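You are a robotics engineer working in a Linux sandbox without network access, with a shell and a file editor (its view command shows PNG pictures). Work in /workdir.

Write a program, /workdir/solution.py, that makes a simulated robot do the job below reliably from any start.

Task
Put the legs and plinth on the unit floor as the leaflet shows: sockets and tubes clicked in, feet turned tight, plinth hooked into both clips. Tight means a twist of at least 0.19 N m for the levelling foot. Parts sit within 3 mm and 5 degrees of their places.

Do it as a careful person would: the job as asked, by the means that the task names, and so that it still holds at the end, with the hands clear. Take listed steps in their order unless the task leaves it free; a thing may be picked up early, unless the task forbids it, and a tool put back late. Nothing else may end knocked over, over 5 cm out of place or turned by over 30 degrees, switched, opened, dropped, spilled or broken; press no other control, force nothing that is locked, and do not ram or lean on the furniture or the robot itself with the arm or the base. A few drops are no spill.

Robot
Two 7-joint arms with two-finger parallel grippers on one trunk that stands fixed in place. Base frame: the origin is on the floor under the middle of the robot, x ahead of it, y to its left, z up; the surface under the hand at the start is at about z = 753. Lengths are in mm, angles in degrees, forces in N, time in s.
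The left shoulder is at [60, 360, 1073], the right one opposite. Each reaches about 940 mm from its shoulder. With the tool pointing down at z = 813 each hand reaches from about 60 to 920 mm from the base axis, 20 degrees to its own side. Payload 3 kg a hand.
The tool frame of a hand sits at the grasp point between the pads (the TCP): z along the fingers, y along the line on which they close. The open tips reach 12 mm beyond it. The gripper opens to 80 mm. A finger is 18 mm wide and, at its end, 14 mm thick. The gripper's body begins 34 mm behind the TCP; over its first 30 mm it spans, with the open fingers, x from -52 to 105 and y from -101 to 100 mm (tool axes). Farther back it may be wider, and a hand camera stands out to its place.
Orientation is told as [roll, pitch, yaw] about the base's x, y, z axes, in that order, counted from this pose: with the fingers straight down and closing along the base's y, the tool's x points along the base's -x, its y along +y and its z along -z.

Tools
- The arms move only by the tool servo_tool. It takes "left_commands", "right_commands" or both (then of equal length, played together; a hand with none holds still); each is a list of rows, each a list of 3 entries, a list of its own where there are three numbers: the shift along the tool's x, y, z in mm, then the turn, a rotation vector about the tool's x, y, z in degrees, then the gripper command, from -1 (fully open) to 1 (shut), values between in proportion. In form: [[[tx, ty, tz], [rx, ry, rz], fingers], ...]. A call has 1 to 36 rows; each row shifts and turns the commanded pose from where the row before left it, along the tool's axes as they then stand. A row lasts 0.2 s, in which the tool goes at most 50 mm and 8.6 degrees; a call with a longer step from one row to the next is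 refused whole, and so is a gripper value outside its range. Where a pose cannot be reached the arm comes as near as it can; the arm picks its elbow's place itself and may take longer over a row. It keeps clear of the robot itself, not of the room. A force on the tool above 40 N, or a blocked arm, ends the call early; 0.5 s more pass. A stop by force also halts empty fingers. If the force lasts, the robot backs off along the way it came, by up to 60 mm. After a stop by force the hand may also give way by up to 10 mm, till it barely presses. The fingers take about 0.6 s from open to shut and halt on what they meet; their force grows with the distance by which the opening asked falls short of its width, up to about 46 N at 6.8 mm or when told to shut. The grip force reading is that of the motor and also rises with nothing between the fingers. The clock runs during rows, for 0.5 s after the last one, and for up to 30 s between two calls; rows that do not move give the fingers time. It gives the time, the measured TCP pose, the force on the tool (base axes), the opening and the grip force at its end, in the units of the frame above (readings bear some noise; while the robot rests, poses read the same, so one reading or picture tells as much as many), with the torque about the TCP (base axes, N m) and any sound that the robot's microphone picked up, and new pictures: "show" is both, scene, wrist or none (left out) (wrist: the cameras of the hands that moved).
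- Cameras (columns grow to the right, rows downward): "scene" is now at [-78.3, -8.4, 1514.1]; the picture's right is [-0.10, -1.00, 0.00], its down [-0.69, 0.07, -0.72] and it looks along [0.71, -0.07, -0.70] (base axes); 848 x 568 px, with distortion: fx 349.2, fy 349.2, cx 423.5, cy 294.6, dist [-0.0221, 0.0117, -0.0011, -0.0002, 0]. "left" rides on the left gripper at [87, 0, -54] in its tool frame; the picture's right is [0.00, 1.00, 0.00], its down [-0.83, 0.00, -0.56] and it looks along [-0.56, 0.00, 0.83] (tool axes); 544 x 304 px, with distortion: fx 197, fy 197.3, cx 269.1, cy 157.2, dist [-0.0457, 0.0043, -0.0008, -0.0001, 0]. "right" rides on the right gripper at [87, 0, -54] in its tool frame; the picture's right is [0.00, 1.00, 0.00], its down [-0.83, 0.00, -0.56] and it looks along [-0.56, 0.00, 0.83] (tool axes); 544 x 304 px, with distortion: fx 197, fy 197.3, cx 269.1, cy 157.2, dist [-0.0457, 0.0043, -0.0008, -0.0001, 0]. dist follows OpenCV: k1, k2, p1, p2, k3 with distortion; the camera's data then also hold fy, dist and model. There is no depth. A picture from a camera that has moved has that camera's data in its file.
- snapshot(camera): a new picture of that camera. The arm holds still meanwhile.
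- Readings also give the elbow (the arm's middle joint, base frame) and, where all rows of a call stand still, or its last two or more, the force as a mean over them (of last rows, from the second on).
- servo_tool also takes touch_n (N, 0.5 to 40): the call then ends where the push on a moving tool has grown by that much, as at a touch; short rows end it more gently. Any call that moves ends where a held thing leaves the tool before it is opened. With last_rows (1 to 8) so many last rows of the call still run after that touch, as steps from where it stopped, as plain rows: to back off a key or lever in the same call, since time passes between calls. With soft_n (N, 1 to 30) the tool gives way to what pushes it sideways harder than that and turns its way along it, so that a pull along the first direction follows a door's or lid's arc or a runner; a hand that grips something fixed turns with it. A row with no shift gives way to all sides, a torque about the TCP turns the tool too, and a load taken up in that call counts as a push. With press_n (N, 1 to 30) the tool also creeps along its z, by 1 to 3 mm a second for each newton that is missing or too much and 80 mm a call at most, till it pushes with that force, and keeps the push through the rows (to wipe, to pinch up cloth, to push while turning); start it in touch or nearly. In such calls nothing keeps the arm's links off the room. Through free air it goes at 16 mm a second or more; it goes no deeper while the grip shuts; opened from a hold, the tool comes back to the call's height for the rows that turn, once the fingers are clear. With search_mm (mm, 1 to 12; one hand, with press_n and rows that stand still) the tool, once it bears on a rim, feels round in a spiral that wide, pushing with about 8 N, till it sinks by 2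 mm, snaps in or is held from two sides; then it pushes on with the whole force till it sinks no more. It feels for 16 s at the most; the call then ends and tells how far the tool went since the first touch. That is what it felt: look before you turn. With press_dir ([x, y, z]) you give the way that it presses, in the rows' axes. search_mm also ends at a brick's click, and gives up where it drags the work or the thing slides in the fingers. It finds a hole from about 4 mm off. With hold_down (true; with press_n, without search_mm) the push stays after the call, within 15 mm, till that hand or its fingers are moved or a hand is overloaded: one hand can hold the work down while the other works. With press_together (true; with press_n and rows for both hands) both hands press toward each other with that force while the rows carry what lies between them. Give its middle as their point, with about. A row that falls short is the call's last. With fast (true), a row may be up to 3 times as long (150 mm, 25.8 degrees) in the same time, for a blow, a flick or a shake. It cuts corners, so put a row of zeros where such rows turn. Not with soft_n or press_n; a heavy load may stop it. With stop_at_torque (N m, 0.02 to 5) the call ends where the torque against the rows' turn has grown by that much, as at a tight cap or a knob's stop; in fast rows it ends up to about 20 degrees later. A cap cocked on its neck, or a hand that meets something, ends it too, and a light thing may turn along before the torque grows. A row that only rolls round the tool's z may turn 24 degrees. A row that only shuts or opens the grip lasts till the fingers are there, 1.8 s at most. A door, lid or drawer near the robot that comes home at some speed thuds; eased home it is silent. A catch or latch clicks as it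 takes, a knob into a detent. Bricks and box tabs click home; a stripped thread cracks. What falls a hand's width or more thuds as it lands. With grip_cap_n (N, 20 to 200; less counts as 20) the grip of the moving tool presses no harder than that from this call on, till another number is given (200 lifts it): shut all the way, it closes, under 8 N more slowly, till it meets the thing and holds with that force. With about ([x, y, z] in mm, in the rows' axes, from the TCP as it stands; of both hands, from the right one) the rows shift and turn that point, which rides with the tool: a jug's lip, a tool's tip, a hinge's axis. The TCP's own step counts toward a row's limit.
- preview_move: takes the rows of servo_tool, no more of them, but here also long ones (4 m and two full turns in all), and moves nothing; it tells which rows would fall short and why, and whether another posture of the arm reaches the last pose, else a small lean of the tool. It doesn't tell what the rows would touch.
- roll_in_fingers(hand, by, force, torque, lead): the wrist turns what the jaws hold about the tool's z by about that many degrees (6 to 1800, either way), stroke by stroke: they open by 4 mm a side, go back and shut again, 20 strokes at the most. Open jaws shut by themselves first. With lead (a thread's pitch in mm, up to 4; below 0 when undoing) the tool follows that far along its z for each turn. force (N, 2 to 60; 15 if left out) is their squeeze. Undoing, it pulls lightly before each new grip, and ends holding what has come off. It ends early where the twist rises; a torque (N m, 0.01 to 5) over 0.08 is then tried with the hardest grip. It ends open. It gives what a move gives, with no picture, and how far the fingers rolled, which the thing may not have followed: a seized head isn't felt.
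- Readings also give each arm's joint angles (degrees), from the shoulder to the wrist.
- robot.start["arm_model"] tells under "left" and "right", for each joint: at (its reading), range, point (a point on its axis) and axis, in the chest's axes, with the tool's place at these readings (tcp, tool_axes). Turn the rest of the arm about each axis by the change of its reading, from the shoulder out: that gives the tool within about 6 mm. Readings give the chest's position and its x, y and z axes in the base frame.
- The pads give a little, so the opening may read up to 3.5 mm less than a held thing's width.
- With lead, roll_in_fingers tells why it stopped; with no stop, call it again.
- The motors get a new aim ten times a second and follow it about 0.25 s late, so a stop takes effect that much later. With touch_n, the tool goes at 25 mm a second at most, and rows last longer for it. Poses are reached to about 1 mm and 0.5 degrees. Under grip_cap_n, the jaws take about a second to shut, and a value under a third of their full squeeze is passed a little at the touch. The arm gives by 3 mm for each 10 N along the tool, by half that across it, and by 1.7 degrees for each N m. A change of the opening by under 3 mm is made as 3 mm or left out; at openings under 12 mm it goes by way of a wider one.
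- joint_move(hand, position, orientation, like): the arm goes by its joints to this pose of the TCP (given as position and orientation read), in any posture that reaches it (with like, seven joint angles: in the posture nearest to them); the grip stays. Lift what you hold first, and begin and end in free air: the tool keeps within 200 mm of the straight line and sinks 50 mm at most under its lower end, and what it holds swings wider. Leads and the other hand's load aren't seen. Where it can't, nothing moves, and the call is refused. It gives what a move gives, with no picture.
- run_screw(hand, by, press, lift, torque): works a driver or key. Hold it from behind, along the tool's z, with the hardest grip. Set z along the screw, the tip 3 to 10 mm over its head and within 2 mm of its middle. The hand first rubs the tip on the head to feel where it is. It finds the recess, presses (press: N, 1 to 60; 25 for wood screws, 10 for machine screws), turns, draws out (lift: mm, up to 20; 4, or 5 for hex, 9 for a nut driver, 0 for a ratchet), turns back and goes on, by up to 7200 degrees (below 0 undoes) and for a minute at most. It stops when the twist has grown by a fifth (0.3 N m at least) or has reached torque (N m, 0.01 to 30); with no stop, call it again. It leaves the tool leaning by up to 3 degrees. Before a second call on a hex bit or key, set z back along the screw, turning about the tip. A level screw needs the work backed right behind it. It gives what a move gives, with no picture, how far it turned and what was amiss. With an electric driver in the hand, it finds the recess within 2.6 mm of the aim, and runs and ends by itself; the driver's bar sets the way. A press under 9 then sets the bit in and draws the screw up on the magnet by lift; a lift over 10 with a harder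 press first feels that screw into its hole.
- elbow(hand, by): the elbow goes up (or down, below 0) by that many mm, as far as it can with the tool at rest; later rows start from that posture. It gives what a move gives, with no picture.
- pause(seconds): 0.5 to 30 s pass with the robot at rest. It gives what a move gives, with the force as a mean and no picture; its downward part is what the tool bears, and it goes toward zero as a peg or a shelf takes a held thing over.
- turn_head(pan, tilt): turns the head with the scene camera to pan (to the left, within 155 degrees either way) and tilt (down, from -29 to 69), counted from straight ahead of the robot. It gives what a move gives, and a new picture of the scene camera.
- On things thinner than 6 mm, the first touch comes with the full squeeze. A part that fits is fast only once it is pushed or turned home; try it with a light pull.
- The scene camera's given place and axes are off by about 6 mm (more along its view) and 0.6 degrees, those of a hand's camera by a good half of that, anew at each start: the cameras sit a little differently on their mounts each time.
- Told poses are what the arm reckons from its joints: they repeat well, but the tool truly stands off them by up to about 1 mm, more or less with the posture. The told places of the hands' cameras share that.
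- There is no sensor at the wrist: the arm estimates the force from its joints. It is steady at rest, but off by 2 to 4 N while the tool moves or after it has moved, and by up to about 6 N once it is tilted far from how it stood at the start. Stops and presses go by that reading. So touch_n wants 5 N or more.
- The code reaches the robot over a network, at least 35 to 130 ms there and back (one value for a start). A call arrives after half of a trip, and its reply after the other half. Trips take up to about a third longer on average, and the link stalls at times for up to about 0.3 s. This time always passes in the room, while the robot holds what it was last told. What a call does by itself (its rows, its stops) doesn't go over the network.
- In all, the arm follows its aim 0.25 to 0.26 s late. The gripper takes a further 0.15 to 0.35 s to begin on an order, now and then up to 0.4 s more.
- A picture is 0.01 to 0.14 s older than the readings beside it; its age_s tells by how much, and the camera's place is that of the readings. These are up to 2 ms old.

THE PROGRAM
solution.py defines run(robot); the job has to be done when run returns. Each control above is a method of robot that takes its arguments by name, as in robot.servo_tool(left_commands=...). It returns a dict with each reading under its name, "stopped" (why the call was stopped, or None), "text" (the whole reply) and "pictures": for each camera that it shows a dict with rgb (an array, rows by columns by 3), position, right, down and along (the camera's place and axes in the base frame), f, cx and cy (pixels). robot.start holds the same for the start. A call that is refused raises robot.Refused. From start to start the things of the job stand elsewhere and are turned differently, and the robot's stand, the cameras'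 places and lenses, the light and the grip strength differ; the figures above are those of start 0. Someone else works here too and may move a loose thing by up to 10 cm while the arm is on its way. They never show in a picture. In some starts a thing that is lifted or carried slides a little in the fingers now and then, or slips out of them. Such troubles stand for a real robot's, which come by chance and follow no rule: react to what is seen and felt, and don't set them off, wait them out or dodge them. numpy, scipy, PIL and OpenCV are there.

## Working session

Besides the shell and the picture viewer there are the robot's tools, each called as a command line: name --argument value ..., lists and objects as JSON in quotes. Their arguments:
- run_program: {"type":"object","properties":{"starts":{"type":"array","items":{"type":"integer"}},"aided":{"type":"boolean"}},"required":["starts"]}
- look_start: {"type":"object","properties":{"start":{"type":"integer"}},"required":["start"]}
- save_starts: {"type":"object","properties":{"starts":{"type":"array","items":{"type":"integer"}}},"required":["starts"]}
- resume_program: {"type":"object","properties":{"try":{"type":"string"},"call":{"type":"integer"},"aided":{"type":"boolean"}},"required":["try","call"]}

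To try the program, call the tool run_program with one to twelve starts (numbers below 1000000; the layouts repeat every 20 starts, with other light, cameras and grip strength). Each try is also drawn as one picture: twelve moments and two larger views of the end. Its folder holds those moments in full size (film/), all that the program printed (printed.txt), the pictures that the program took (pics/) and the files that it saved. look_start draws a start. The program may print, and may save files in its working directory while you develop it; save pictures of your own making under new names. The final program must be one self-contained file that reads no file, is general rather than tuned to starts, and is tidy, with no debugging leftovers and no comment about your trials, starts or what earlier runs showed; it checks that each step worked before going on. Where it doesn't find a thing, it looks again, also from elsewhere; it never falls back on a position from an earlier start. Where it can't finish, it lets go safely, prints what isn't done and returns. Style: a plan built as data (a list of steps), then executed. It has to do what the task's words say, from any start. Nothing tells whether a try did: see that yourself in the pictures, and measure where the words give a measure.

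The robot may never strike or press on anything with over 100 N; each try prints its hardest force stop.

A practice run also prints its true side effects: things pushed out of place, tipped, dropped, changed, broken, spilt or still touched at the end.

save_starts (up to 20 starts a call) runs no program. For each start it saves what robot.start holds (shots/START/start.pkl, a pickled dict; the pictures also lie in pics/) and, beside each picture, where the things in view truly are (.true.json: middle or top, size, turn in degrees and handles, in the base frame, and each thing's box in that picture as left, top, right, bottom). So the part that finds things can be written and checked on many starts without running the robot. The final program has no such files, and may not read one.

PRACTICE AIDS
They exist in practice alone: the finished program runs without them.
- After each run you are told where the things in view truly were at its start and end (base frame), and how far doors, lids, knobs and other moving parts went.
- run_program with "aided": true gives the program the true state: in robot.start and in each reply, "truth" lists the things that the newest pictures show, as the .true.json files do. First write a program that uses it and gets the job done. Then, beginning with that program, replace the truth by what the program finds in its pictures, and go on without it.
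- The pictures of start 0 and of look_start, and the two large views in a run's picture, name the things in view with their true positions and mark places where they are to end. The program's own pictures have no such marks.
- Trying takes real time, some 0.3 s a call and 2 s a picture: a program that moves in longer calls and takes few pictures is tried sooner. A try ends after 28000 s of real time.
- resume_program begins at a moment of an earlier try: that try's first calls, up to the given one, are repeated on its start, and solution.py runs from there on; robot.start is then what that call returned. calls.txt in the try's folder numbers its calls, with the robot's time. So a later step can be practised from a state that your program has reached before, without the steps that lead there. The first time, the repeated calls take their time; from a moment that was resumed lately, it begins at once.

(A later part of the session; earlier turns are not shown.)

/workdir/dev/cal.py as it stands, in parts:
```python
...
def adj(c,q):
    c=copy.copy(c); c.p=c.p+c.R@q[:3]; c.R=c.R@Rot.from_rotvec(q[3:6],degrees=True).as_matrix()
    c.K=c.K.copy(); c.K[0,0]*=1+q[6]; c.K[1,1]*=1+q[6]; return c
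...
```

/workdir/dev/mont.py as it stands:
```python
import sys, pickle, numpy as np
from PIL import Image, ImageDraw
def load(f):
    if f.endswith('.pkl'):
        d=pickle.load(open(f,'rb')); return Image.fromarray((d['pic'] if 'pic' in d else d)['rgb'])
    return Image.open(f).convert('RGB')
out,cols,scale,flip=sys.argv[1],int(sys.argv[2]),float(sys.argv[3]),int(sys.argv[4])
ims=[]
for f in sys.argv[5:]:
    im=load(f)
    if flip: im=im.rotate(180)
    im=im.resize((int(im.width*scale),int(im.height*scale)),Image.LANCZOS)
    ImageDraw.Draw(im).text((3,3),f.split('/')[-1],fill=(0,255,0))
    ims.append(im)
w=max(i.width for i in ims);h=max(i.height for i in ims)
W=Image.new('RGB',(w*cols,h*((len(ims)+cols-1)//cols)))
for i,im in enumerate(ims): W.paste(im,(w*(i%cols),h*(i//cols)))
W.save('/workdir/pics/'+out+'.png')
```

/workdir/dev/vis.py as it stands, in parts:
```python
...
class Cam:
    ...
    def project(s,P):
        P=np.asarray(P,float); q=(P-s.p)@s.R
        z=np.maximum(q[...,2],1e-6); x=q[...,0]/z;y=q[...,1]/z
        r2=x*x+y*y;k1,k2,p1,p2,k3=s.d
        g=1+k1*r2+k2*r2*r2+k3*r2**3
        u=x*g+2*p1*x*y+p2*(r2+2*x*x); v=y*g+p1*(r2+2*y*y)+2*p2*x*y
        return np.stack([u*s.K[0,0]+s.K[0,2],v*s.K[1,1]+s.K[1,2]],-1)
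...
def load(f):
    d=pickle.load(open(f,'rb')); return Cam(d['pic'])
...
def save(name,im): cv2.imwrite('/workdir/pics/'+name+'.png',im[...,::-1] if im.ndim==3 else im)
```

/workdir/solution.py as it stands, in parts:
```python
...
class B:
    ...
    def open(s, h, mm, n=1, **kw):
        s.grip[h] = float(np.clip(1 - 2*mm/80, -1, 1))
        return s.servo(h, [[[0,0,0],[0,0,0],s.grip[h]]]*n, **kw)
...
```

run_program --starts '[0]' --aided true

```text
start 0: the program ran to its end; ended at 66 s after 53 calls; force stops 0; side effects: none; picture: runs/010_start0/film.png
truly, at the start (base frame, mm): plinth clip middle [699.0, -390.0, 766.0], turned -103.0 degrees; plinth clip middle [797.0, -378.0, 766.0], turned -102.0 degrees; plinth board middle [725.0, -451.0, 807.0], turned -180.0 degrees; leg socket middle [600.0, 202.0, 765.0], turned -90.0 degrees; leg tube middle [600.0, -300.0, 785.0], turned -90.0 degrees; levelling foot middle [600.0, 292.0, 769.0], turned -90.0 degrees; leg socket middle [685.0, 202.0, 765.0], turned -90.0 degrees; leg tube middle [685.0, -300.0, 785.0], turned -90.0 degrees; levelling foot middle [685.0, 292.0, 769.0], turned -90.0 degrees; leg socket middle [770.0, 202.0, 765.0], turned -90.0 degrees; leg tube middle [770.0, -300.0, 785.0], turned -90.0 degrees; levelling foot middle [770.0, 292.0, 769.0], turned -90.0 degrees; leg socket middle [855.0, 202.0, 765.0], turned -90.0 degrees; leg tube middle [855.0, -300.0, 785.0], turned -90.0 degrees; levelling foot middle [855.0, 292.0, 769.0], turned -90.0 degrees
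truly, at the end (base frame, mm): plinth clip middle [699.0, -390.0, 766.0], turned -103.0 degrees; plinth clip middle [797.0, -378.0, 766.0], turned -102.0 degrees; plinth board middle [729.0, -452.0, 807.0], turned 180.0 degrees; leg socket middle [600.0, 202.0, 765.0], turned -90.0 degrees; leg tube middle [600.0, -300.0, 785.0], turned -90.0 degrees; levelling foot middle [600.0, 292.0, 769.0], turned -90.0 degrees; leg socket middle [685.0, 202.0, 765.0], turned -90.0 degrees; leg tube middle [685.0, -300.0, 785.0], turned -90.0 degrees; levelling foot middle [685.0, 292.0, 769.0], turned -90.0 degrees; leg socket middle [770.0, 202.0, 765.0], turned -90.0 degrees; leg tube middle [770.0, -300.0, 785.0], turned -90.0 degrees; levelling foot middle [770.0, 292.0, 769.0], turned -90.0 degrees; leg socket middle [855.0, 202.0, 765.0], turned -90.0 degrees; leg tube middle [855.0, -300.0, 785.0], turned -90.0 degrees; levelling foot middle [855.0, 292.0, 769.0], turned -90.0 degrees
```

```bash
cd /workdir/runs/010*; sed 's/stop=None//; s/, /,/g; s/{} //' log.txt | cut -c1-220 | tail -22; python3 ../../dev/mont.py m1 2 1.7 1 hand0.pkl hand1.pkl hand2.pkl closed.pkl clip0.pkl clip1.pkl hook0.pkl hook1.pkl
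```

```text
t=41.5 right p=[725.6,-460.0,847.8] o=[0.4,-0.1,-0.1] F=[-2.1,-0.4,0.6] M=[0.04,-0.22,0.01] op=40.0 gf=0.0 []
t=43.0 right p=[726.1,-460.6,846.3] o=[0.4,0.0,0.0] F=[-1.2,-1.5,-0.6] M=[0.14,-0.23,0.08] op=16.1 gf=45.8 []
t=44.1 right p=[726.1,-460.5,846.3] o=[0.4,0.0,-0.1] F=[-1.6,-1.3,-0.6] M=[0.11,-0.13,0.08] op=16.1 gf=45.9 []
t=45.1 right p=[725.8,-460.7,876.1] o=[0.5,0.0,0.0] F=[-3.4,-1.9,-2.4] M=[0.29,-0.36,0.06] op=16.1 gf=45.8 []
t=46.3 right p=[726.1,-460.7,876.1] o=[0.5,0.0,-0.1] F=[-4.2,-1.4,-2.6] M=[0.22,-0.43,0.05] op=16.1 gf=45.4 []
t=47.1 right p=[726.1,-460.6,871.5] o=[0.4,0.0,-0.1] F=[-1.8,-1.1,-2.3] M=[0.18,-0.06,0.05] op=16.1 gf=46.4 []
t=48.3 right p=[726.1,-460.6,871.6] o=[0.5,0.0,-0.1] F=[-1.7,-1.1,-2.3] M=[0.19,-0.06,0.06] op=16.1 gf=45.9 []
    [(' board',[725.0,-452.0,832.0],180.0,0)]
t=50.0 right {'touch_n': 6} p=[726.1,-460.5,846.5] o=[0.5,0.0,-0.1] F=[-1.7,-1.0,-3.0] M=[0.2,-0.19,0.07] op=16.1 gf=45.8 []
t=51.2 right p=[726.1,-460.5,846.6] o=[0.5,0.0,-0.1] F=[-2.4,-0.1,-0.1] M=[0.12,-0.24,0.03] op=40.0 gf=0.2 []
t=52.2 right p=[725.7,-460.2,896.4] o=[0.5,0.0,-0.1] F=[-2.1,-0.7,-1.7] M=[0.15,-0.13,0.0] op=40.0 gf=0.2 []
t=53.3 right p=[669.2,-460.8,879.7] o=[0.0,-0.1,0.4] F=[-2.5,-1.2,-0.1] M=[0.22,-0.21,0.04] op=40.0 gf=0.1 []
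t=54.1 right p=[670.1,-460.9,845.9] o=[0.0,0.1,0.4] F=[-2.4,-1.6,0.2] M=[0.28,-0.22,0.1] op=40.0 gf=0.0 []
t=55.3 right p=[670.1,-460.7,845.6] o=[0.0,0.1,0.4] F=[-1.8,-0.5,0.4] M=[0.28,-0.26,0.12] op=16.1 gf=45.9 []
t=56.3 right p=[669.6,-460.8,875.5] o=[0.0,0.5,0.4] F=[-2.8,-2.3,-4.2] M=[0.25,-0.09,-0.06] op=16.1 gf=46.2 []
t=57.5 right p=[669.5,-460.8,875.5] o=[-0.1,-0.2,0.4] F=[-3.4,-1.7,-4.1] M=[0.21,-0.09,0.11] op=16.1 gf=46.0 []
    [(' board',[725.0,-452.0,837.0],-180.0,0)]
t=62.2 right p=[669.5,-460.8,875.5] o=[-0.1,-0.2,0.4] F=[-3.5,-1.7,-4.0] M=[0.21,-0.1,0.1] op=16.1 gf=46.1 []
    [(' board',[725.0,-452.0,837.0],-180.0,0)]
t=63.9 right {'touch_n': 6} p=[669.5,-461.0,861.5] o=[-0.2,-0.2,0.4] F=[-2.1,-1.5,-2.8] M=[0.21,0.07,0.05] op=16.1 gf=45.6 ['stopped in row 1 (right hand): the force on the tool changed by as much as was asked; the ']
t=65.0 right p=[669.9,-461.0,861.6] o=[-0.2,-0.2,0.4] F=[-3.3,-1.1,-0.4] M=[0.22,-0.27,0.04] op=40.0 gf=0.1 []
t=66.0 right p=[669.6,-460.6,911.4] o=[-0.2,-0.2,0.4] F=[-0.5,-0.1,-0.9] M=[0.03,0.03,0.07] op=40.0 gf=0.0 []
```

View /workdir/pics/m1.png

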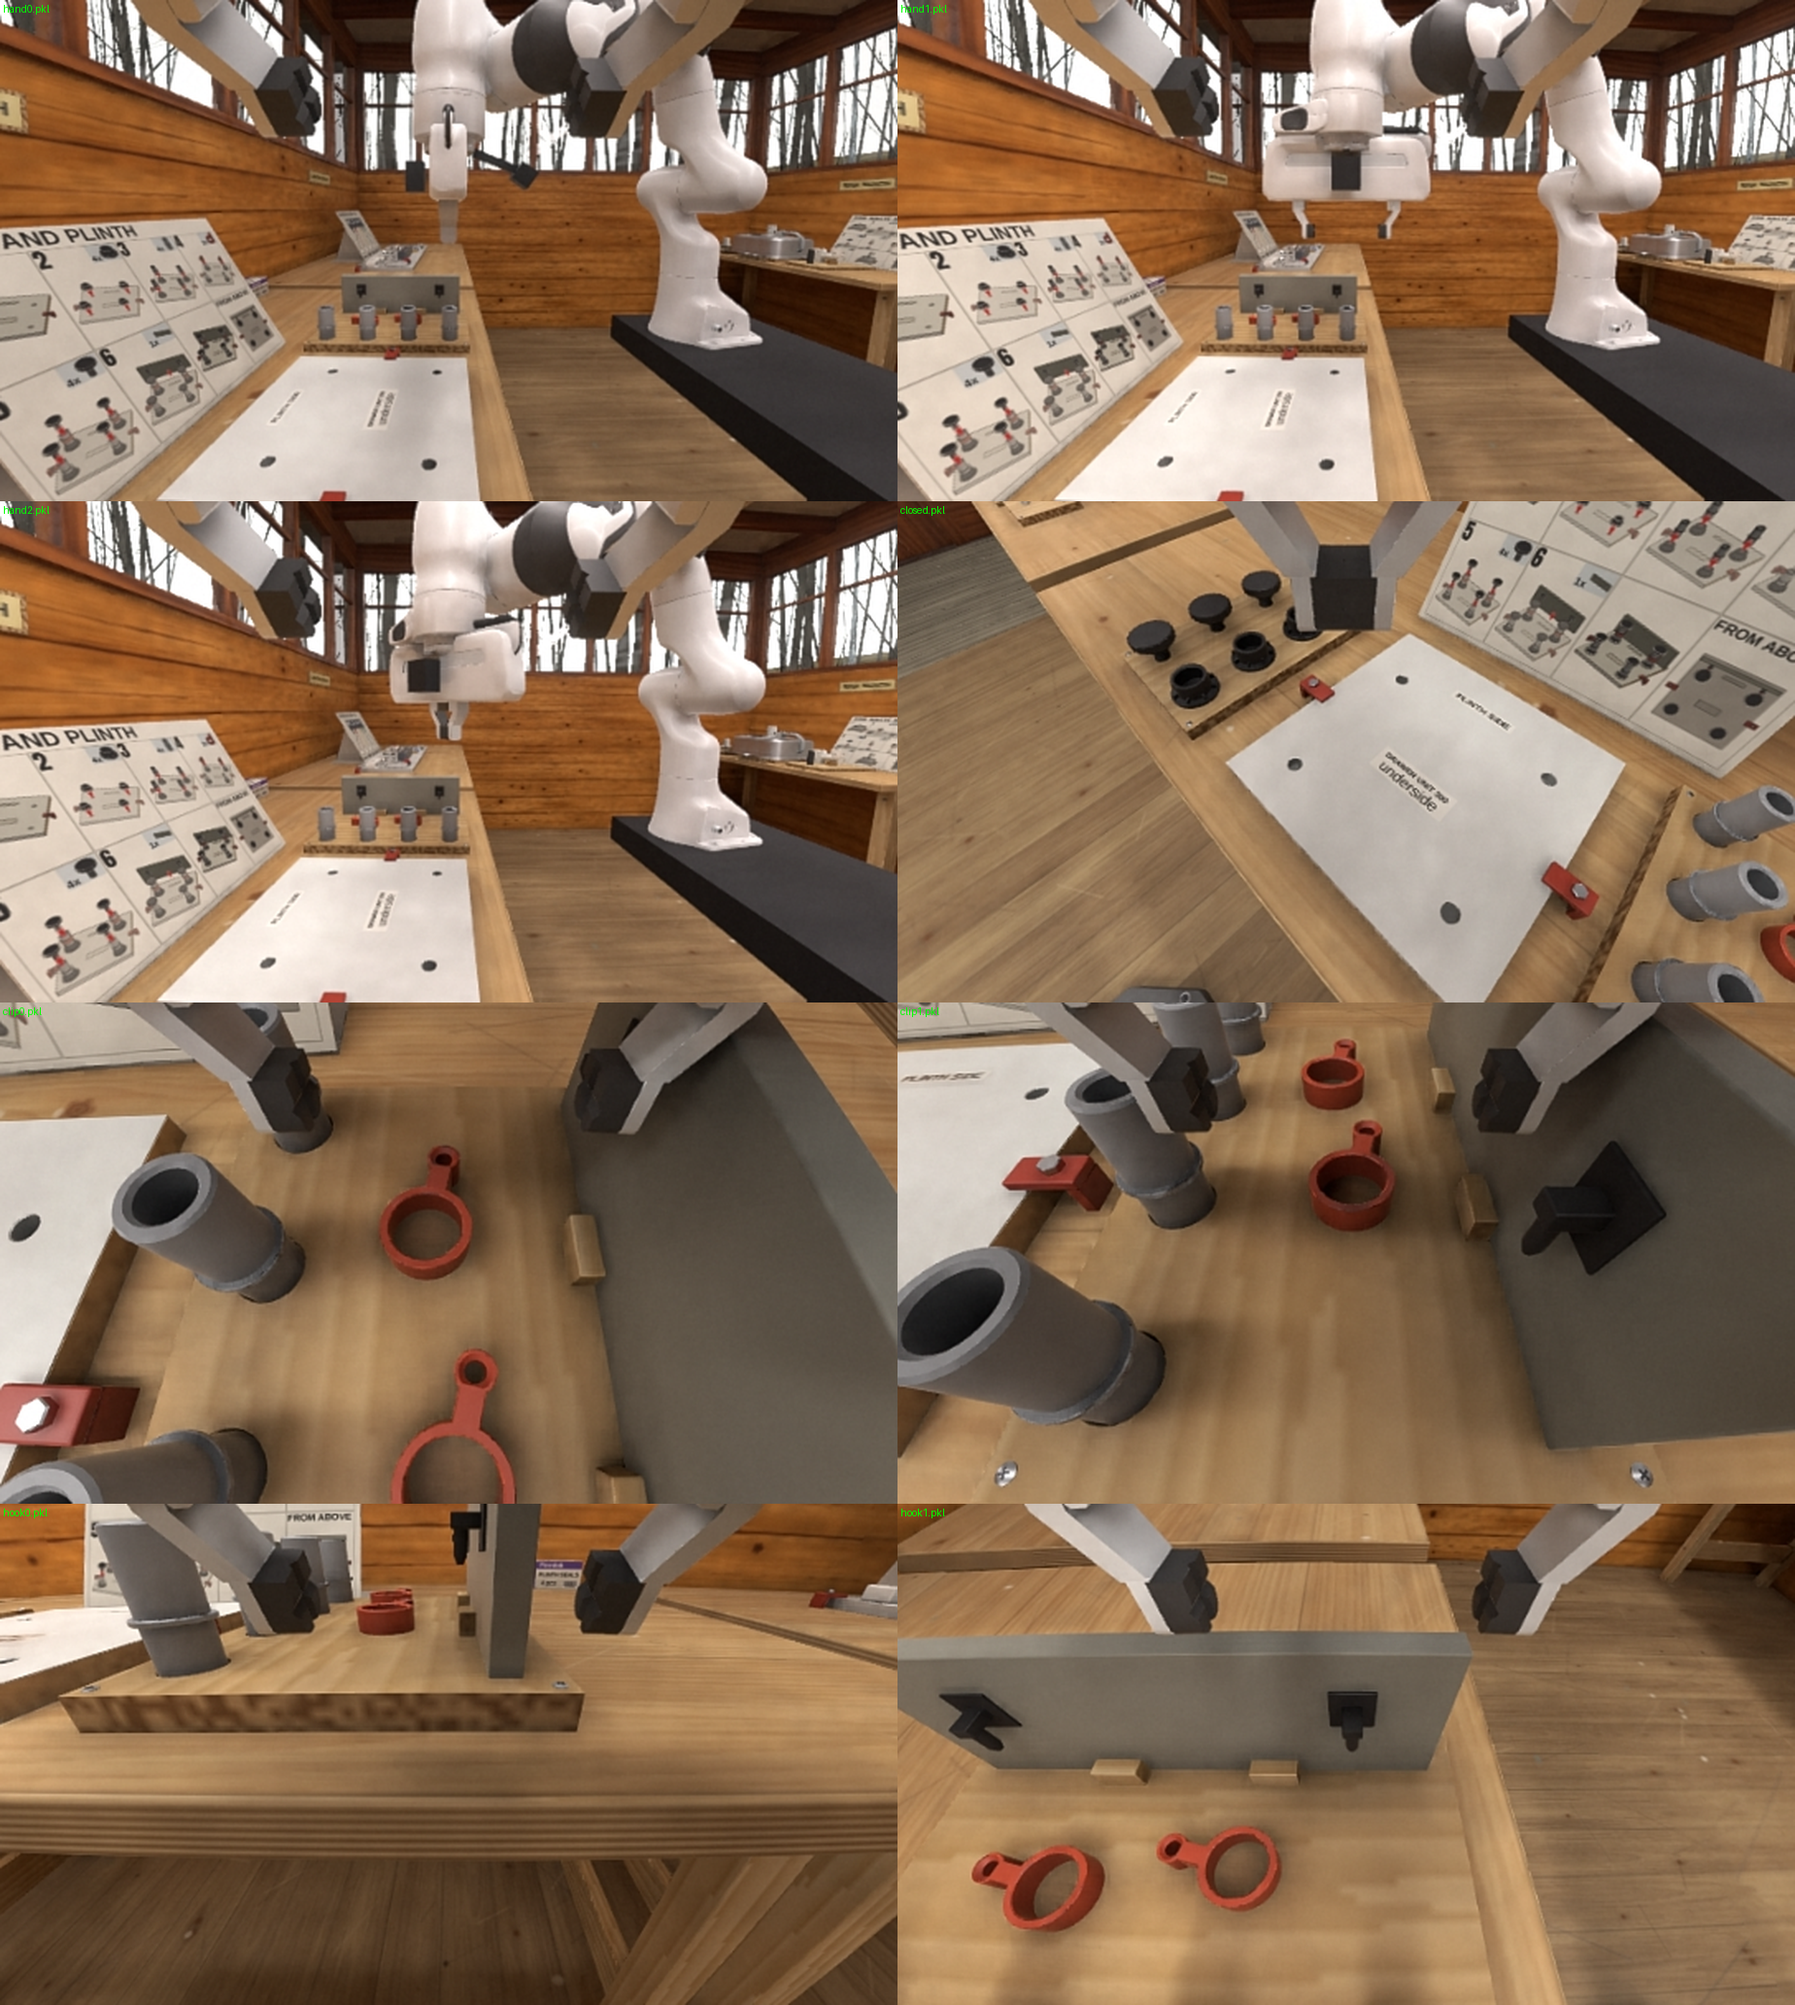

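```bash
cd /workdir/dev; cat >> vis.py <<'EOF'
def sheet(c,o,u,v,ur,vr,k=3,step=10,gamma=0.7):
    """view on plane o+u*a+v*b with ticks"""
    a=np.arange(ur[0],ur[1],1/k); b=np.arange(vr[1],vr[0],-1/k); Bm,A=np.meshgrid(b,a,indexing='ij')
    uv=c.project(np.array(o,float)+A[...,None]*np.array(u,float)+Bm[...,None]*np.array(v,float)).astype(np.float32)
    im=cv2.remap(c.rgb,uv[...,0],uv[...,1],cv2.INTER_CUBIC); im=(255*(im/255.)**gamma).astype(np.uint8)
    for x in range(int(np.ceil(ur[0]/step))*step,int(ur[1]),step):
        for y in range(int(np.ceil(vr[0]/step))*step,int(vr[1]),step): cv2.circle(im,(int((x-ur[0])*k),int((vr[1]-y)*k)),1,(0,0,255),-1)
        cv2.putText(im,str(x),(int((x-ur[0])*k)-10,10),0,0.33,(0,0,255))
    for y in range(int(np.ceil(vr[0]/step))*step,int(vr[1]),step): cv2.putText(im,str(y),(0,int((vr[1]-y)*k)+3),0,0.33,(0,0,255))
    return im
def hcat(ims):
    h=max(i.shape[0] for i in ims); return np.hstack([np.pad(i,((0,h-i.shape[0]),(0,4),(0,0))) for i in ims])
def vcat(ims):
    w=max(i.shape[1] for i in ims); return np.vstack([np.pad(i,((0,4),(0,w-i.shape[1]),(0,0))) for i in ims])
EOF
cat > t.py <<'EOF'
from vis import *
from cal import adj
D='../runs/010_start0/'
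qr=[-1.38,-2.27,4.11,0.04,-0.12,-0.03,0]; ql=[-2.84,-2.55,-0.35,-0.07,-0.2,-0.17,0]
l=lambda n,q:adj(load(D+n+'.pkl'),np.array(q))
a=[sheet(l('hand0',ql),[600,-60,1000],[-1,0,0],[0,0,1],(-80,130),(-20,200),2.5,20),sheet(l('hand1',ql),[600,-60,1000],[-1,0,0],[0,0,1],(-130,130),(-20,200),2.5,20)]
b=[sheet(l('clip0',qr),[785,-376,774],[0,-1,0],[1,0,0],(-30,30),(-30,55),6),sheet(l('hook0',qr),[627,0,0],[0,-1,0],[0,0,1],(425,475),(770,855),6),sheet(l('hook1',qr),[0,-439,0],[1,0,0],[0,0,1],(600,660),(770,855),6)]
save('m1',vcat([hcat(a),hcat(b)]))
EOF
python3 t.py
```

```text
(no output)
```

View /workdir/pics/m1.png

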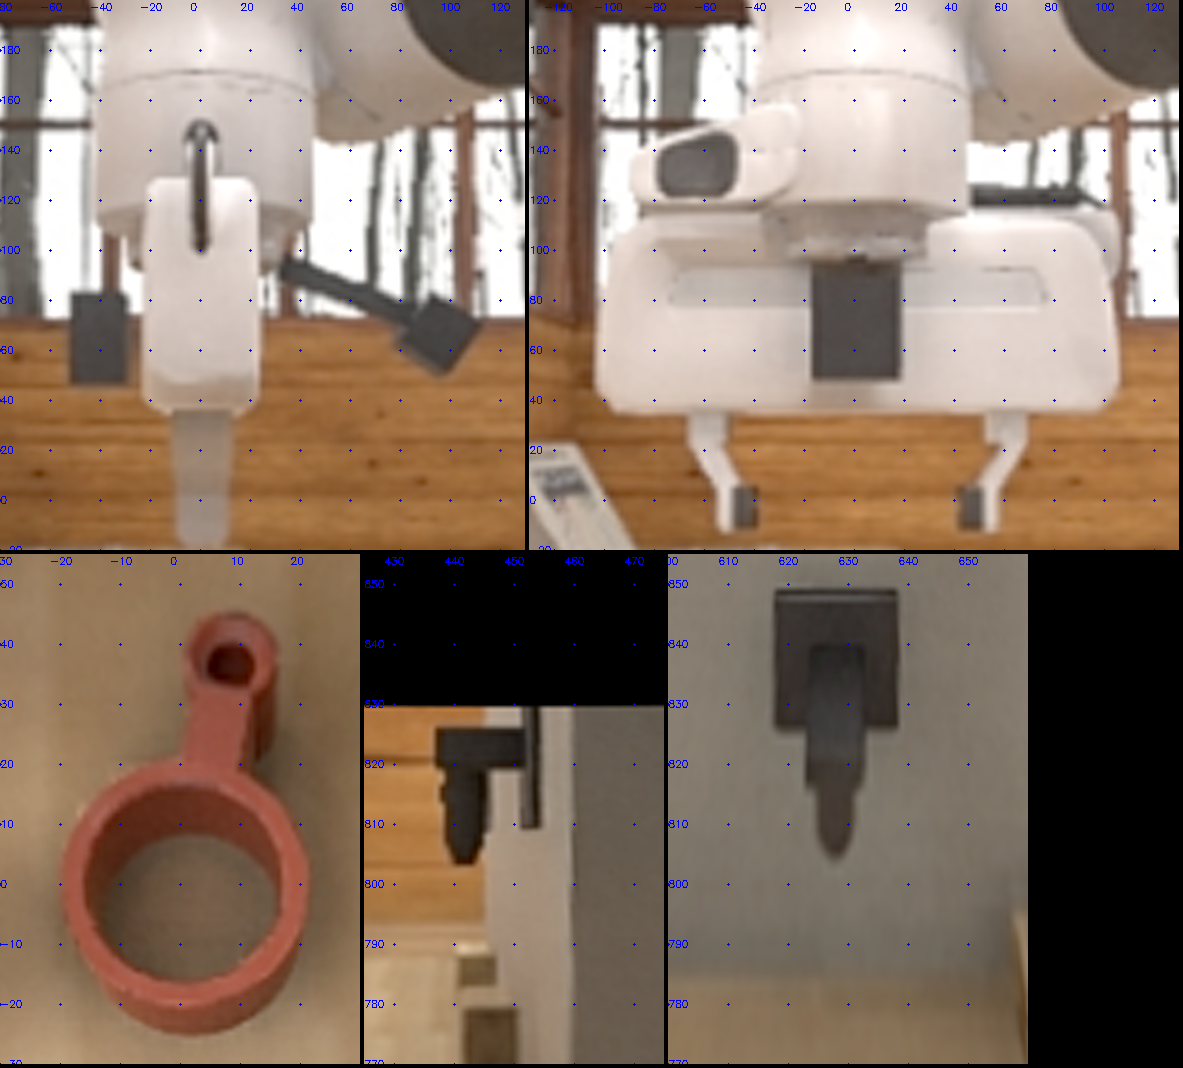

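```bash
mkdir -p /workdir/src; cd /workdir/src; cat > 10_geometry.py <<'EOF'
import itertools
from dataclasses import dataclass, field

import cv2
import numpy as np
from scipy.ndimage import map_coordinates
from scipy.optimize import least_squares
from scipy.spatial.transform import Rotation

# ------------------------------------------------------------------ geometry

X, Y, Z = np.eye(3)
FINGERS_DOWN = np.diag([-1.0, 1.0, -1.0])


def unit(v):
    return v / np.linalg.norm(v, axis=-1, keepdims=True)


def turn(axis, degrees):
    return Rotation.from_rotvec(np.asarray(axis, float) * degrees, degrees=True).as_matrix()


def frame(origin=(0, 0, 0), axes=np.eye(3)):
    pose = np.eye(4)
    pose[:3, :3], pose[:3, 3] = axes, origin
    return pose


def shifted(pose, shift):
    return frame(pose[:3, 3] + shift, pose[:3, :3])


def spun(pose, degrees):
    return pose @ frame(axes=turn(Z, degrees))


def carry(pose, points):
    return np.asarray(points, float) @ pose[:3, :3].T + pose[:3, 3]


def axes_along(z, x_hint):
    z = unit(z)
    x = unit(x_hint - z * (x_hint @ z))
    return np.column_stack([x, np.cross(z, x), z])


def heading(v):
    return float(np.degrees(np.arctan2(v[1], v[0])))


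def wrap(degrees):
    return (degrees + 180) % 360 - 180


def angle_between(a, b):
    return float(np.degrees(np.arccos(np.clip(unit(a) @ unit(b), -1, 1))))


def circle(radius, z, count=24, centre=(0, 0)):
    a = np.linspace(0, 2 * np.pi, count, endpoint=False)
    return np.column_stack([centre[0] + radius * np.cos(a), centre[1] + radius * np.sin(a),
                            np.full(count, float(z))])


def box_points(low, high, step):
    """Points on the faces of a box."""
    ticks = [np.linspace(a, b, int(np.ceil(abs(b - a) / step)) + 1) for a, b in zip(low, high)]
    points = np.array(list(itertools.product(*ticks)))
    return points[(np.isclose(points, low) | np.isclose(points, high)).any(axis=1)]


@dataclass
class Prism:
    """An obstacle that stands on the bench: a rectangle with rounded corners and a flat top."""
    centre: np.ndarray
    top: float
    radius: float = 0.0
    half: tuple = (0.0, 0.0)
    yaw: float = 0.0

    def distance(self, points):
        local = (points[:, :2] - self.centre[:2]) @ turn(Z, self.yaw)[:2, :2]
        out = np.abs(local) - self.half
        side = np.linalg.norm(np.maximum(out, 0), axis=1) + np.minimum(out.max(axis=1), 0) - self.radius
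        above = points[:, 2] - self.top
        return np.hypot(np.maximum(side, 0), np.maximum(above, 0)) + np.minimum(np.maximum(side, above), 0)


def clearance(points, obstacles):
    return min(float(o.distance(points).min()) for o in obstacles)


EOF
cat > 30_arm.py <<'EOF'
# ------------------------------------------------------------------ the arms

TIP = 12.0                  # the fingertips reach so far beyond the TCP
ROW_MM, ROW_DEGREES, ROLL_DEGREES, MAX_ROWS = 45.0, 8.0, 23.0, 36
HAND_BODY = np.vstack([box_points((-20, -102, -110), (20, 102, -34), 17),     # housing
                       box_points((-52, -16, -83), (-29, 16, -47), 16),       # box on its back
                       box_points((80, -16, -80), (111, 16, -50), 16),        # camera
                       box_points((33, -5, -92), (80, 5, -68), 16),           # its stalk
                       circle(46, -110), circle(88, -120)])                   # flange and handle


def finger_points(opening):
    pad = box_points((-9, 0, -6), (9, 14, TIP), 6)
    root = box_points((-11, 10, -34), (11, 28, -16), 9)
    one = np.vstack([pad, root]) + (0, opening / 2, 0)
    return np.vstack([one, one * (1, -1, 1)])


class Trouble(Exception):
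    """A step did not go as planned."""


class Slipped(Trouble):
    """The held part has left the fingers."""


class Arm:
    def __init__(self, cell, name):
        self.cell, self.robot, self.name = cell, cell.robot, name
        self.side = 1 if name == "left" else -1
        start = self.robot.start
        model = start["arm_model"][name]
        point, axis = np.array(model["point"]), np.array(model["axis"])
        self.shoulder = np.array(start["chest position"]) + point[0] @ np.array(start["chest axes"])
        self.span = np.linalg.norm(point[3] - point[1]) + np.linalg.norm(point[5] - point[3])
        to_tcp = np.array(model["tcp"]) - point[5]
        self.hand_length = abs(to_tcp @ axis[6])
        self.wrist_offset = np.linalg.norm(np.cross(to_tcp, axis[6]))
        self.twist_range = np.sort(-self.side * np.array(model["range"][6]))
        self.asked_opening = start[name + "_opening"]
        self.load = None            # points of the held part, in the tool's frame

    def read(self, what):
        return np.array(self.cell.reading[f"{self.name}_{what}"], float)

    @property
    def pose(self):
        angles = Rotation.from_euler("xyz", self.read("orientation"), degrees=True)
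        return frame(self.read("position"), angles.as_matrix() @ FINGERS_DOWN)

    # -- what the arm can reach

    def wrist(self, pose):
        flange = pose[:3, 3] - self.hand_length * pose[:3, 2]
        return flange + self.wrist_offset * axes_along(pose[:3, 2], self.shoulder - flange)[:, 0]

    def spare_reach(self, pose):
        return float(self.span - np.linalg.norm(self.wrist(pose) - self.shoulder))

    def twist(self, pose):
        """The last joint's angle: how far the tool is turned about its z from camera-toward-shoulder."""
        toward = (self.shoulder - pose[:3, 3]) @ pose[:3, :3]
        middle = self.twist_range.mean()
        return middle + wrap(-heading(toward) - middle)

    def spare_twist(self, pose):
        twist = self.twist(pose)
        return min(twist - self.twist_range[0], self.twist_range[1] - twist)

    def posed(self, position, direction=-Z, twist=0.0):
        position = np.asarray(position, float)
        return spun(frame(position, axes_along(direction, self.shoulder - position)), twist)

    def points(self, pose, opening=None):
        """The hand, its wrist and what it holds, as points in the base frame."""
        opening = float(self.read("opening")) if opening is None else opening
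        own = [HAND_BODY, finger_points(opening)] + ([] if self.load is None else [self.load])
        return np.vstack([carry(pose, np.vstack(own)), self.wrist(pose) + circle(55, -68, 8)])

    # -- moving

    def send(self, steps, **options):
        """Plays steps of (shift, turn) with the grip as it is asked now."""
        fingers = float(np.clip(1 - self.asked_opening / 40, -1, 1))
        rows = [[[float(v) for v in shift], [float(v) for v in rotation], fingers] for shift, rotation in steps]
        reply = self.cell.note(self.robot.servo_tool(**{self.name + "_commands": rows}, **options))
        trace(self, len(rows), options, reply)
        if self.load is not None and self.read("opening") < 2:
            self.load = None
            raise Slipped(f"the part has slipped out of the {self.name} hand")
        return reply

    def rest(self, rows=1, **options):
        return self.send([((0, 0, 0), (0, 0, 0))] * rows, **options)

    def set_opening(self, opening):
        if opening != self.asked_opening:
            self.asked_opening = opening
            self.rest()

    def steps_through(self, poses, row_mm=ROW_MM):
        here, steps = self.pose, []
        for goal in poses:
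            shift = goal[:3, 3] - here[:3, 3]
            rotation = Rotation.from_matrix(here[:3, :3].T @ goal[:3, :3]).as_rotvec(degrees=True)
            count = int(np.ceil(max(np.linalg.norm(shift) / row_mm, np.linalg.norm(rotation) / ROW_DEGREES, 0.1)))
            axes = here[:3, :3]
            for _ in range(count):
                steps.append((shift @ axes / count, rotation / count))
                axes = axes @ turn(rotation, 1 / count)
            here = goal
        return steps

    def glide(self, *poses, row_mm=ROW_MM):
        """Straight lines through free air."""
        steps = self.steps_through(poses, row_mm) + [((0, 0, 0), (0, 0, 0))]
        for first in range(0, len(steps), MAX_ROWS):
            stopped = self.send(steps[first:first + MAX_ROWS])["stopped"]
            if stopped:
                raise Trouble(f"the {self.name} arm was stopped on its way: {stopped}")

    def settle(self, goal, tolerance=0.7):
        for _ in range(3):
            off = np.linalg.inv(goal) @ self.pose
            if (np.linalg.norm(off[:3, 3]) < tolerance
                    and Rotation.from_matrix(off[:3, :3]).magnitude() < np.radians(tolerance)):
                return
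            self.glide(goal)

    def crossing(self, start, goal, height):
        """Poses from over start to over goal; the last joint turns the way that it has room for."""
        first, last = self.twist(start), self.twist(goal)
        count = 1 + int(max(np.linalg.norm((goal - start)[:2, 3]) / 42,
                            Rotation.from_matrix(start[:3, :3].T @ goal[:3, :3]).magnitude() / np.radians(7),
                            abs(last - first) / 7))
        poses = []
        for s in np.linspace(0, 1, count + 1):
            mix = (1 - s) * start + s * goal
            pose = self.posed((*mix[:2, 3], height), mix[:3, 2], (1 - s) * first + s * last)
            lacking = max(0.0, 2 - self.spare_reach(pose))
            poses.append(shifted(pose, 1.1 * lacking * unit((self.shoulder - pose[:3, 3]) * (1, 1, 0))))
        return poses

    def travel(self, goal, obstacles, margin=12.0):
        """Up, across and down to the goal, as low as the obstacles allow."""
        start = self.pose
        low = max(start[2, 3], goal[2, 3])
        for height in np.arange(low, low + 300, 10):
            poses = self.crossing(start, goal, height)
            if clearance(np.vstack([self.points(p) for p in poses]), obstacles) >= margin:
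                rise = poses[:1] if height > start[2, 3] + 1 else []
                return self.glide(*rise, *poses[1:], *([goal] if height > goal[2, 3] + 1 else []))
        raise Trouble(f"no free way for the {self.name} arm")

    def press(self, force, rows=3, **options):
        """Pushes straight down, however the hand leans."""
        down = [float(v) for v in -Z @ self.pose[:3, :3]]
        return self.rest(rows, press_n=force, press_dir=down, **options)


EOF
cat > ../dev/trace.py <<'EOF'
import pickle, time
def say(*a):
    with open('log.txt','a') as f: print(*a,file=f)
def trace(arm, n, options, l):
    h=arm.name
    extra = [x[:110] for x in l["text"].split('\n') if not x.startswith(('left_','right_','chest','head','time','pictures')) and 'joints allow' not in x]
    o={k:v for k,v in options.items() if k!='press_dir'}
    say(f"  {l['time']} {h[0]}{n} {o or ''} p={l[h+'_position']} o={l[h+'_orientation']} F={l[h+'_contact_force']} Mz={l[h+'_moment'][2]} op={l[h+'_opening']} q4={l[h+'_joint angles'][3]} q7={l[h+'_joint angles'][6]} {extra or ''}".replace(', ',','))
EOF
cat > ../dev/aided.py <<'EOF'
class Cell:
    def __init__(s, robot):
        s.robot=robot; s.reading=robot.start
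        s.arms={n:Arm(s,n) for n in ('left','right')}
        s.obs={'bench':Prism(np.zeros(2),758,0,(5000,5000)),
               'cl':Prism(np.array([710,105.]),772,0,(12,25)),'cr':Prism(np.array([710,-225.]),772,0,(12,25)),
               'board':Prism(np.array([725,-459.5]),856,0,(149,8)),
               'h1':Prism(np.array([627,-443.]),832,0,(10,9)),'h2':Prism(np.array([823,-443.]),832,0,(10,9)),
               'leaf':Prism(np.array([1100,-60.]),1010,0,(125,250))}
        for i in range(4):
            x=600+85*i
            s.obs[f's{i}']=Prism(np.array([x,202.]),784,29); s.obs[f'f{i}']=Prism(np.array([x,292.]),796,28); s.obs[f't{i}']=Prism(np.array([x,-300.]),822,19)
    def note(s,r):
        s.reading=r; return r
    def o(s,*skip): return [v for k,v in s.obs.items() if k not in skip]
    def snap(s,arm,name):
        r=s.robot.snapshot(camera=arm.name)
        pickle.dump(dict(pic=r['pictures'][arm.name],reading=s.reading|dict(pictures=None),truth=r.get('truth')),open(name+'.pkl','wb'))
        return r.get('truth',[])
    def truth(s,arm,name,kind,near):
        T=[t for t in s.snap(arm,name) if kind in t['name']]
        t=min(T,key=lambda t:np.linalg.norm(np.array(t['centre'][:2])-near[:2])) if T else None
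        say('TRUE',name,t and (t['centre'],t['yaw'],t['tilt']),'tcp',arm.pose[:3,3]); return t
    def use(s,name):
        a=s.arms[name]; o=s.arms['right' if name=='left' else 'left']
        park=o.posed((420,o.side*600,1020))
        if np.linalg.norm(o.pose[:3,3]-park[:3,3])>30: o.travel(park,s.o())
        return a
def leaning(arm,p,lean,twist=0,az=None):
    p=np.array(p,float); az=heading(p-arm.shoulder) if az is None else az
    return frame(p,turn(Z,az)@turn(Y,-lean)@FINGERS_DOWN@turn(Z,twist))
def pick(c,arm,key,G,opening,load,up,kind):
    say('PICK',key)
    arm.set_opening(opening)
    arm.travel(shifted(G,(0,0,up)),c.o())
    arm.settle(shifted(G,(0,0,up)))
    t=c.truth(arm,key+'_pre',kind,G[:3,3])
    arm.glide(G); arm.set_opening(0); arm.load=carry(np.linalg.inv(G),load); c.obs.pop(key,None)
    arm.glide(shifted(G,(0,0,up+8))); c.truth(arm,key+'_up',kind,G[:3,3])
def run(robot):
    c=Cell(robot)
    H={'NL':(620,38),'NR':(620,-158),'FL':(792,38),'FR':(792,-158)}
    try: job(c,H)
    except Trouble as e:
        say('TROUBLE',e); print('TROUBLE',e)
        for a in c.arms.values(): c.snap(a,'trouble_'+a.name)
def job(c,H):
    for i,h,hand,lean in ((0,'FR','right',10),(1,'NR','left',10),(2,'NL','left',10),(3,'FL','left',15)):
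        a=c.use(hand); x=600+85*i
        pick(c,a,f's{i}',leaning(a,(x,202,783.5),lean),56,circle(29,746,12,(x,202)),28,'socket')
        G=leaning(a,(*H[h],783.5),lean)
        a.travel(shifted(G,(0,0,26)),c.o()); c.truth(a,f's{i}_over','socket',G[:3,3]); a.glide(shifted(G,(0,0,15))); a.settle(shifted(G,(0,0,15)))
        r=a.press(30,search_mm=4)
        if 'snap' not in str(r.get('heard')): a.press(30,5)
        a.load=None; a.set_opening(56); a.glide(shifted(G,(0,0,32))); c.obs[h]=Prism(np.array(H[h],float),784,29); c.truth(a,f's{i}_done','socket',G[:3,3])
    for i,h,lean in ((0,'FL',18),(1,'NL',0),(2,'FR',10),(3,'NR',10)):
        a=c.use('right'); x=600+85*i
        pick(c,a,f't{i}',leaning(a,(x,-300,809),lean),50,circle(19,748,12,(x,-300)),38,'tube')
        G=leaning(a,(*H[h],825),lean)
        a.travel(shifted(G,(0,0,34)),c.o()); c.truth(a,f't{i}_over','tube',G[:3,3]); a.glide(shifted(G,(0,0,23))); a.settle(shifted(G,(0,0,23)))
        r=a.press(30,search_mm=4)
        if 'snap' not in str(r.get('heard')): a.press(30,5)
        a.load=None; a.set_opening(50); a.glide(shifted(G,(0,0,42))); c.obs[h]=Prism(np.array(H[h],float),838,21); c.truth(a,f't{i}_done','tube',G[:3,3])
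    def clip_pose(t):
        R=turn(Z,t['yaw']+90); return frame(np.array([*t['centre'][:2],758])-12.6*R[:,0],R)
    for h,lean in (('FR',0),('FL',18)):
        a=c.use('right'); a.travel(a.posed((700,-370,920)),c.o())
        t=c.truth(a,'clip'+h,'clip',np.array([560,-380.])); P=clip_pose(t)
        G=frame(P[:3,3]+(-18.5,0,15.5),turn(X,-15)@turn(Z,-90)@FINGERS_DOWN)
        pick(c,a,'c'+h,G,24,carry(P,np.vstack([circle(21,0),circle(8,0,8,(38,0))])),32,'clip')
        Q=frame((700,-60,758)); G2=Q@np.linalg.inv(P)@G
        a.travel(shifted(G2,(0,0,25)),c.o()); a.glide(shifted(G2,(0,0,0.5)),row_mm=15); a.load=None; a.set_opening(24); a.glide(shifted(G2,(0,0,35)))
        P=clip_pose(c.truth(a,'clipb'+h,'clip',Q[:3,3]))
        G=leaning(a,P[:3,3]+(0,0,14+lean/7),lean,az=15)
        pick(c,a,'cc'+h,G,56,carry(P,np.vstack([circle(21,0),circle(8,0,8,(38,0))])),32,'clip')
        G2=frame((*H[h],838))@np.linalg.inv(P)@G
        a.travel(shifted(G2,(0,0,14)),c.o()); c.truth(a,'clipover'+h,'clip',G2[:3,3]); a.glide(shifted(G2,(0,0,3))); a.settle(shifted(G2,(0,0,3)))
        a.press(10,search_mm=4)
        a.load=None; a.set_opening(56); a.glide(shifted(G2,(0,0,14))); c.truth(a,'clipdone'+h,'clip',G2[:3,3])
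    for i,h,hand,lean in ((0,'FR','right',22),(3,'FL','left',0),(2,'NL','left',0),(1,'NR','left',0)):
        a=c.use(hand); x=600+85*i
        lo=a.twist_range[0]+12
        pick(c,a,f'f{i}',leaning(a,(x,292,793),lean),72,np.vstack([circle(10,743,12,(x,292)),circle(28,784,12,(x,292))]),30,'foot')
        G=leaning(a,(*H[h],888),lean)
        a.travel(shifted(G,(0,0,14)),c.o()); c.truth(a,f'f{i}_over','foot',G[:3,3]); a.glide(shifted(G,(0,0,3))); a.settle(shifted(G,(0,0,3)))
        a.press(8,search_mm=4)
        a.load=None; a.set_opening(72); c.truth(a,f'f{i}_in','foot',G[:3,3])
        z=a.pose[2,3]
        a.glide(leaning(a,(*H[h],z),0))
        def roll(deg,step=ROLL_DEGREES,**kw):
            n=int(np.ceil(abs(deg)/step)); return a.send([((0,0,0),(0,0,deg/n))]*n,**kw)
        done=0
        while done<1390:
            d=min(280,1390-done)
            roll(lo-a.twist(a.pose)); a.settle(a.posed((*H[h],871-done/120),twist=lo)); a.set_opening(0)
            roll(d,press_n=12); done+=d
            if done<1390: a.set_opening(72)
        c.truth(a,f'f{i}_a','foot',G[:3,3]); c.truth(a,f'f{i}_a','tube',G[:3,3])
        a.set_opening(72); roll(-150); a.set_opening(0); a.press(25,5)
        roll(3,press_n=25)
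        for k in range(3):
            r=roll(40,2,press_n=25,stop_at_torque=0.3)
            c.truth(a,f'f{i}_b','foot',G[:3,3]); c.truth(a,f'f{i}_b','tube',G[:3,3]); c.truth(a,f'f{i}_b','clip',G[:3,3])
            if r['stopped']: break
        a.set_opening(72); a.glide(shifted(a.pose,(0,0,32))); c.obs[h]=Prism(np.array(H[h],float),862,28)
    a=c.use('right')
    P=frame((725,-459.5,758)); G=frame((655,-459.5,848),turn(Y,-30)@FINGERS_DOWN)
    pts=np.vstack([box_points((-149,-8,0),(149,8,98),25),box_points((-104,8,45),(-92,25,72),12),box_points((92,8,45),(104,25,72),12)])
    c.obs.pop('h1'); c.obs.pop('h2'); c.obs.pop('board')
    a.travel(shifted(G,(0,0,90)),c.o())
    pick(c,a,'board',G,40,carry(P,pts),30,'board')
    G2=frame((851,-60,758),turn(Z,90))@np.linalg.inv(P)@G
    say('spare',a.spare_reach(G2),a.twist(G2))
    a.travel(shifted(G2,(0,0,75)),c.o('leaf')); a.glide(shifted(G2,(0,0,18))); a.settle(shifted(G2,(0,0,18))); c.truth(a,'b_over','board',G2[:3,3])
    a.send(a.steps_through([shifted(G2,(0,0,-3))],4),touch_n=6); c.truth(a,'b_in','board',G2[:3,3])
    a.press(12,4); c.truth(a,'b_in2','board',G2[:3,3])
    a.load=None; a.set_opening(40); a.glide(shifted(G2,(0,0,50))); c.truth(a,'b_done','board',G2[:3,3])
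EOF
cat 10_geometry.py ../dev/trace.py 30_arm.py ../dev/aided.py > ../solution.py; python3 -c "import ast;ast.parse(open('../solution.py').read())"
```

```text
(no output)
```

run_program --starts '[2]' --aided true

```text
start 2: the program ran to its end; ended at 79 s after 56 calls; force stops 0; side effects: lg socket3 is still touched; picture: runs/011_start2/film.png
truly, at the start (base frame, mm): plinth clip middle [649.0, -372.0, 766.0], turned -87.0 degrees; plinth clip middle [784.0, -380.0, 766.0], turned -89.0 degrees; plinth board middle [725.0, -451.0, 807.0], turned -180.0 degrees; leg socket middle [600.0, 202.0, 765.0], turned -90.0 degrees; leg tube middle [600.0, -300.0, 785.0], turned -90.0 degrees; levelling foot middle [600.0, 292.0, 769.0], turned -90.0 degrees; leg socket middle [685.0, 202.0, 765.0], turned -90.0 degrees; leg tube middle [685.0, -300.0, 785.0], turned -90.0 degrees; levelling foot middle [685.0, 292.0, 769.0], turned -90.0 degrees; leg socket middle [770.0, 202.0, 765.0], turned -90.0 degrees; leg tube middle [770.0, -300.0, 785.0], turned -90.0 degrees; levelling foot middle [770.0, 292.0, 769.0], turned -90.0 degrees; leg socket middle [855.0, 202.0, 765.0], turned -90.0 degrees; leg tube middle [855.0, -300.0, 785.0], turned -90.0 degrees; levelling foot middle [855.0, 292.0, 769.0], turned -90.0 degrees
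truly, at the end (base frame, mm): plinth clip middle [649.0, -372.0, 766.0], turned -87.0 degrees; plinth clip middle [784.0, -380.0, 766.0], turned -89.0 degrees; plinth board middle [725.0, -451.0, 807.0], turned -180.0 degrees; leg socket middle [792.0, -158.0, 765.0], turned -121.0 degrees; leg tube middle [600.0, -300.0, 785.0], turned -90.0 degrees; levelling foot middle [600.0, 292.0, 769.0], turned -90.0 degrees; leg socket middle [620.0, -158.0, 765.0], turned -119.0 degrees; leg tube middle [685.0, -300.0, 785.0], turned -90.0 degrees; levelling foot middle [685.0, 292.0, 769.0], turned -90.0 degrees; leg socket middle [620.0, 38.0, 765.0], turned -107.0 degrees; leg tube middle [770.0, -300.0, 785.0], turned -90.0 degrees; levelling foot middle [770.0, 292.0, 769.0], turned -90.0 degrees; leg socket middle [790.0, 35.0, 773.0], turned -101.0 degrees; leg tube middle [855.0, -300.0, 785.0], turned -90.0 degrees; levelling foot middle [855.0, 292.0, 769.0], turned -90.0 degrees; leaflet middle [1058.0, -71.0, 873.0], turned -97.0 degrees
TROUBLE the part has slipped out of the left hand
```

```bash
cd /workdir/runs/011*; cut -c1-330 log.txt | awk '/PICK s2/{f=1} f' ; python3 ../../dev/mont.py m1 2 1.2 1 s3_up.pkl s3_over.pkl trouble_left.pkl s2_over.pkl
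```

```text
PICK s2
  52.9 l12  p=[769.3,203.1,812.6] o=[0.0,-9.8,-12.4] F=[0.9,-0.6,0.1] Mz=0.01 op=56.2 q4=91.4 q7=2.8 
  53.8 l2  p=[769.6,202.0,811.2] o=[0.1,-10.3,-12.4] F=[0.7,-0.6,1.7] Mz=0.02 op=56.2 q4=91.6 q7=3.0 
TRUE s2_pre ([770.0, 202.0, 765.0], -90.0, 0) tcp [769.6 202.  811.2]
  54.9 l2  p=[770.1,201.9,783.5] o=[0.0,-9.9,-12.9] F=[0.0,-0.8,0.4] Mz=-0.11 op=56.2 q4=89.9 q7=2.5 
  56.6 l1  p=[770.0,201.8,783.4] o=[0.1,-9.9,-12.9] F=[-0.2,-1.0,0.4] Mz=-0.11 op=40.0 q4=89.9 q7=2.5 
  57.6 l2  p=[770.3,202.0,819.4] o=[0.0,-9.9,-12.4] F=[1.5,-0.3,-0.5] Mz=-0.09 op=40.0 q4=91.4 q7=2.8 
TRUE s2_up ([770.0, 202.0, 801.0], -89.0, 0) tcp [770.3 202.  819.4]
  60.1 l9  p=[620.1,38.0,810.2] o=[0.2,-10.2,-29.6] F=[-0.6,0.7,0.5] Mz=-0.07 op=40.0 q4=112.5 q7=7.5 
TRUE s2_over ([620.0, 38.0, 792.0], -107.0, 0) tcp [620.1  38.  810.2]
  61.2 l2  p=[620.2,37.7,798.4] o=[0.0,-9.7,-30.1] F=[0.8,0.0,0.5] Mz=-0.01 op=40.0 q4=111.8 q7=6.9 
  67.8 l3 {'press_n': 30,'search_mm': 4} p=[620.3,38.1,783.3] o=[0.0,-9.8,-30.0] F=[-0.8,-0.4,2.1] Mz=0.07 op=40.0 q4=111.2 q7=7.3 ['the left tool went since the first touch: [-0.2,0.0,-8.8]','heard: snap','stopped in row 3 (left hand): it sank and bears again,or is held from two sides; the commanded pose is now th']
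  69.0 l1  p=[620.8,37.9,782.5] o=[0.0,-9.8,-30.0] F=[0.6,-0.5,0.3] Mz=0.04 op=56.2 q4=111.0 q7=7.3 
  70.0 l2  p=[619.8,38.1,816.0] o=[0.0,-9.8,-30.0] F=[1.7,0.6,-1.1] Mz=0.02 op=56.2 q4=112.6 q7=6.8 
TRUE s2_done ([620.0, 38.0, 765.0], -107.0, 0) tcp [619.8  38.1 816. ]
PICK s3
  72.5 l9  p=[855.1,202.4,812.0] o=[-0.1,-15.3,-11.1] F=[0.3,0.1,-0.1] Mz=0.04 op=56.2 q4=66.7 q7=2.0 
TRUE s3_pre ([855.0, 202.0, 765.0], -90.0, 0) tcp [855.1 202.4 812. ]
  73.6 l2  p=[854.5,201.6,783.2] o=[-0.1,-14.8,-11.1] F=[0.8,0.3,0.4] Mz=-0.04 op=56.2 q4=64.3 q7=2.0 
  75.3 l1  p=[854.5,202.1,783.3] o=[-0.1,-14.8,-11.1] F=[0.6,0.1,0.5] Mz=0.02 op=40.3 q4=64.3 q7=2.0 
  76.4 l2  p=[855.4,202.0,819.9] o=[-0.1,-14.8,-11.1] F=[0.4,0.3,1.3] Mz=-0.14 op=40.3 q4=66.4 q7=2.0 
TRUE s3_up ([856.0, 202.0, 802.0], -90.0, 0) tcp [855.4 202.  819.9]
  79.2 l7  p=[791.7,38.2,809.4] o=[0.3,-15.1,-24.0] F=[0.5,0.9,1.3] Mz=-0.02 op=0.0 q4=71.2 q7=3.7 ['stopped in row 7 (left hand): the held thing left the tool; the commanded pose is now the measured one']
TROUBLE the part has slipped out of the left handTraceback (most recent call last):
  File "/workdir/runs/011_start2/../../dev/mont.py", line 10, in <module>
    im=load(f)
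  File "/workdir/runs/011_start2/../../dev/mont.py", line 5, in load
    d=pickle.load(open(f,'rb')); return Image.fromarray((d['pic'] if 'pic' in d else d)['rgb'])
                  ~~~~^^^^^^^^
FileNotFoundError: [Errno 2] No such file or directory: 's3_over.pkl'
```

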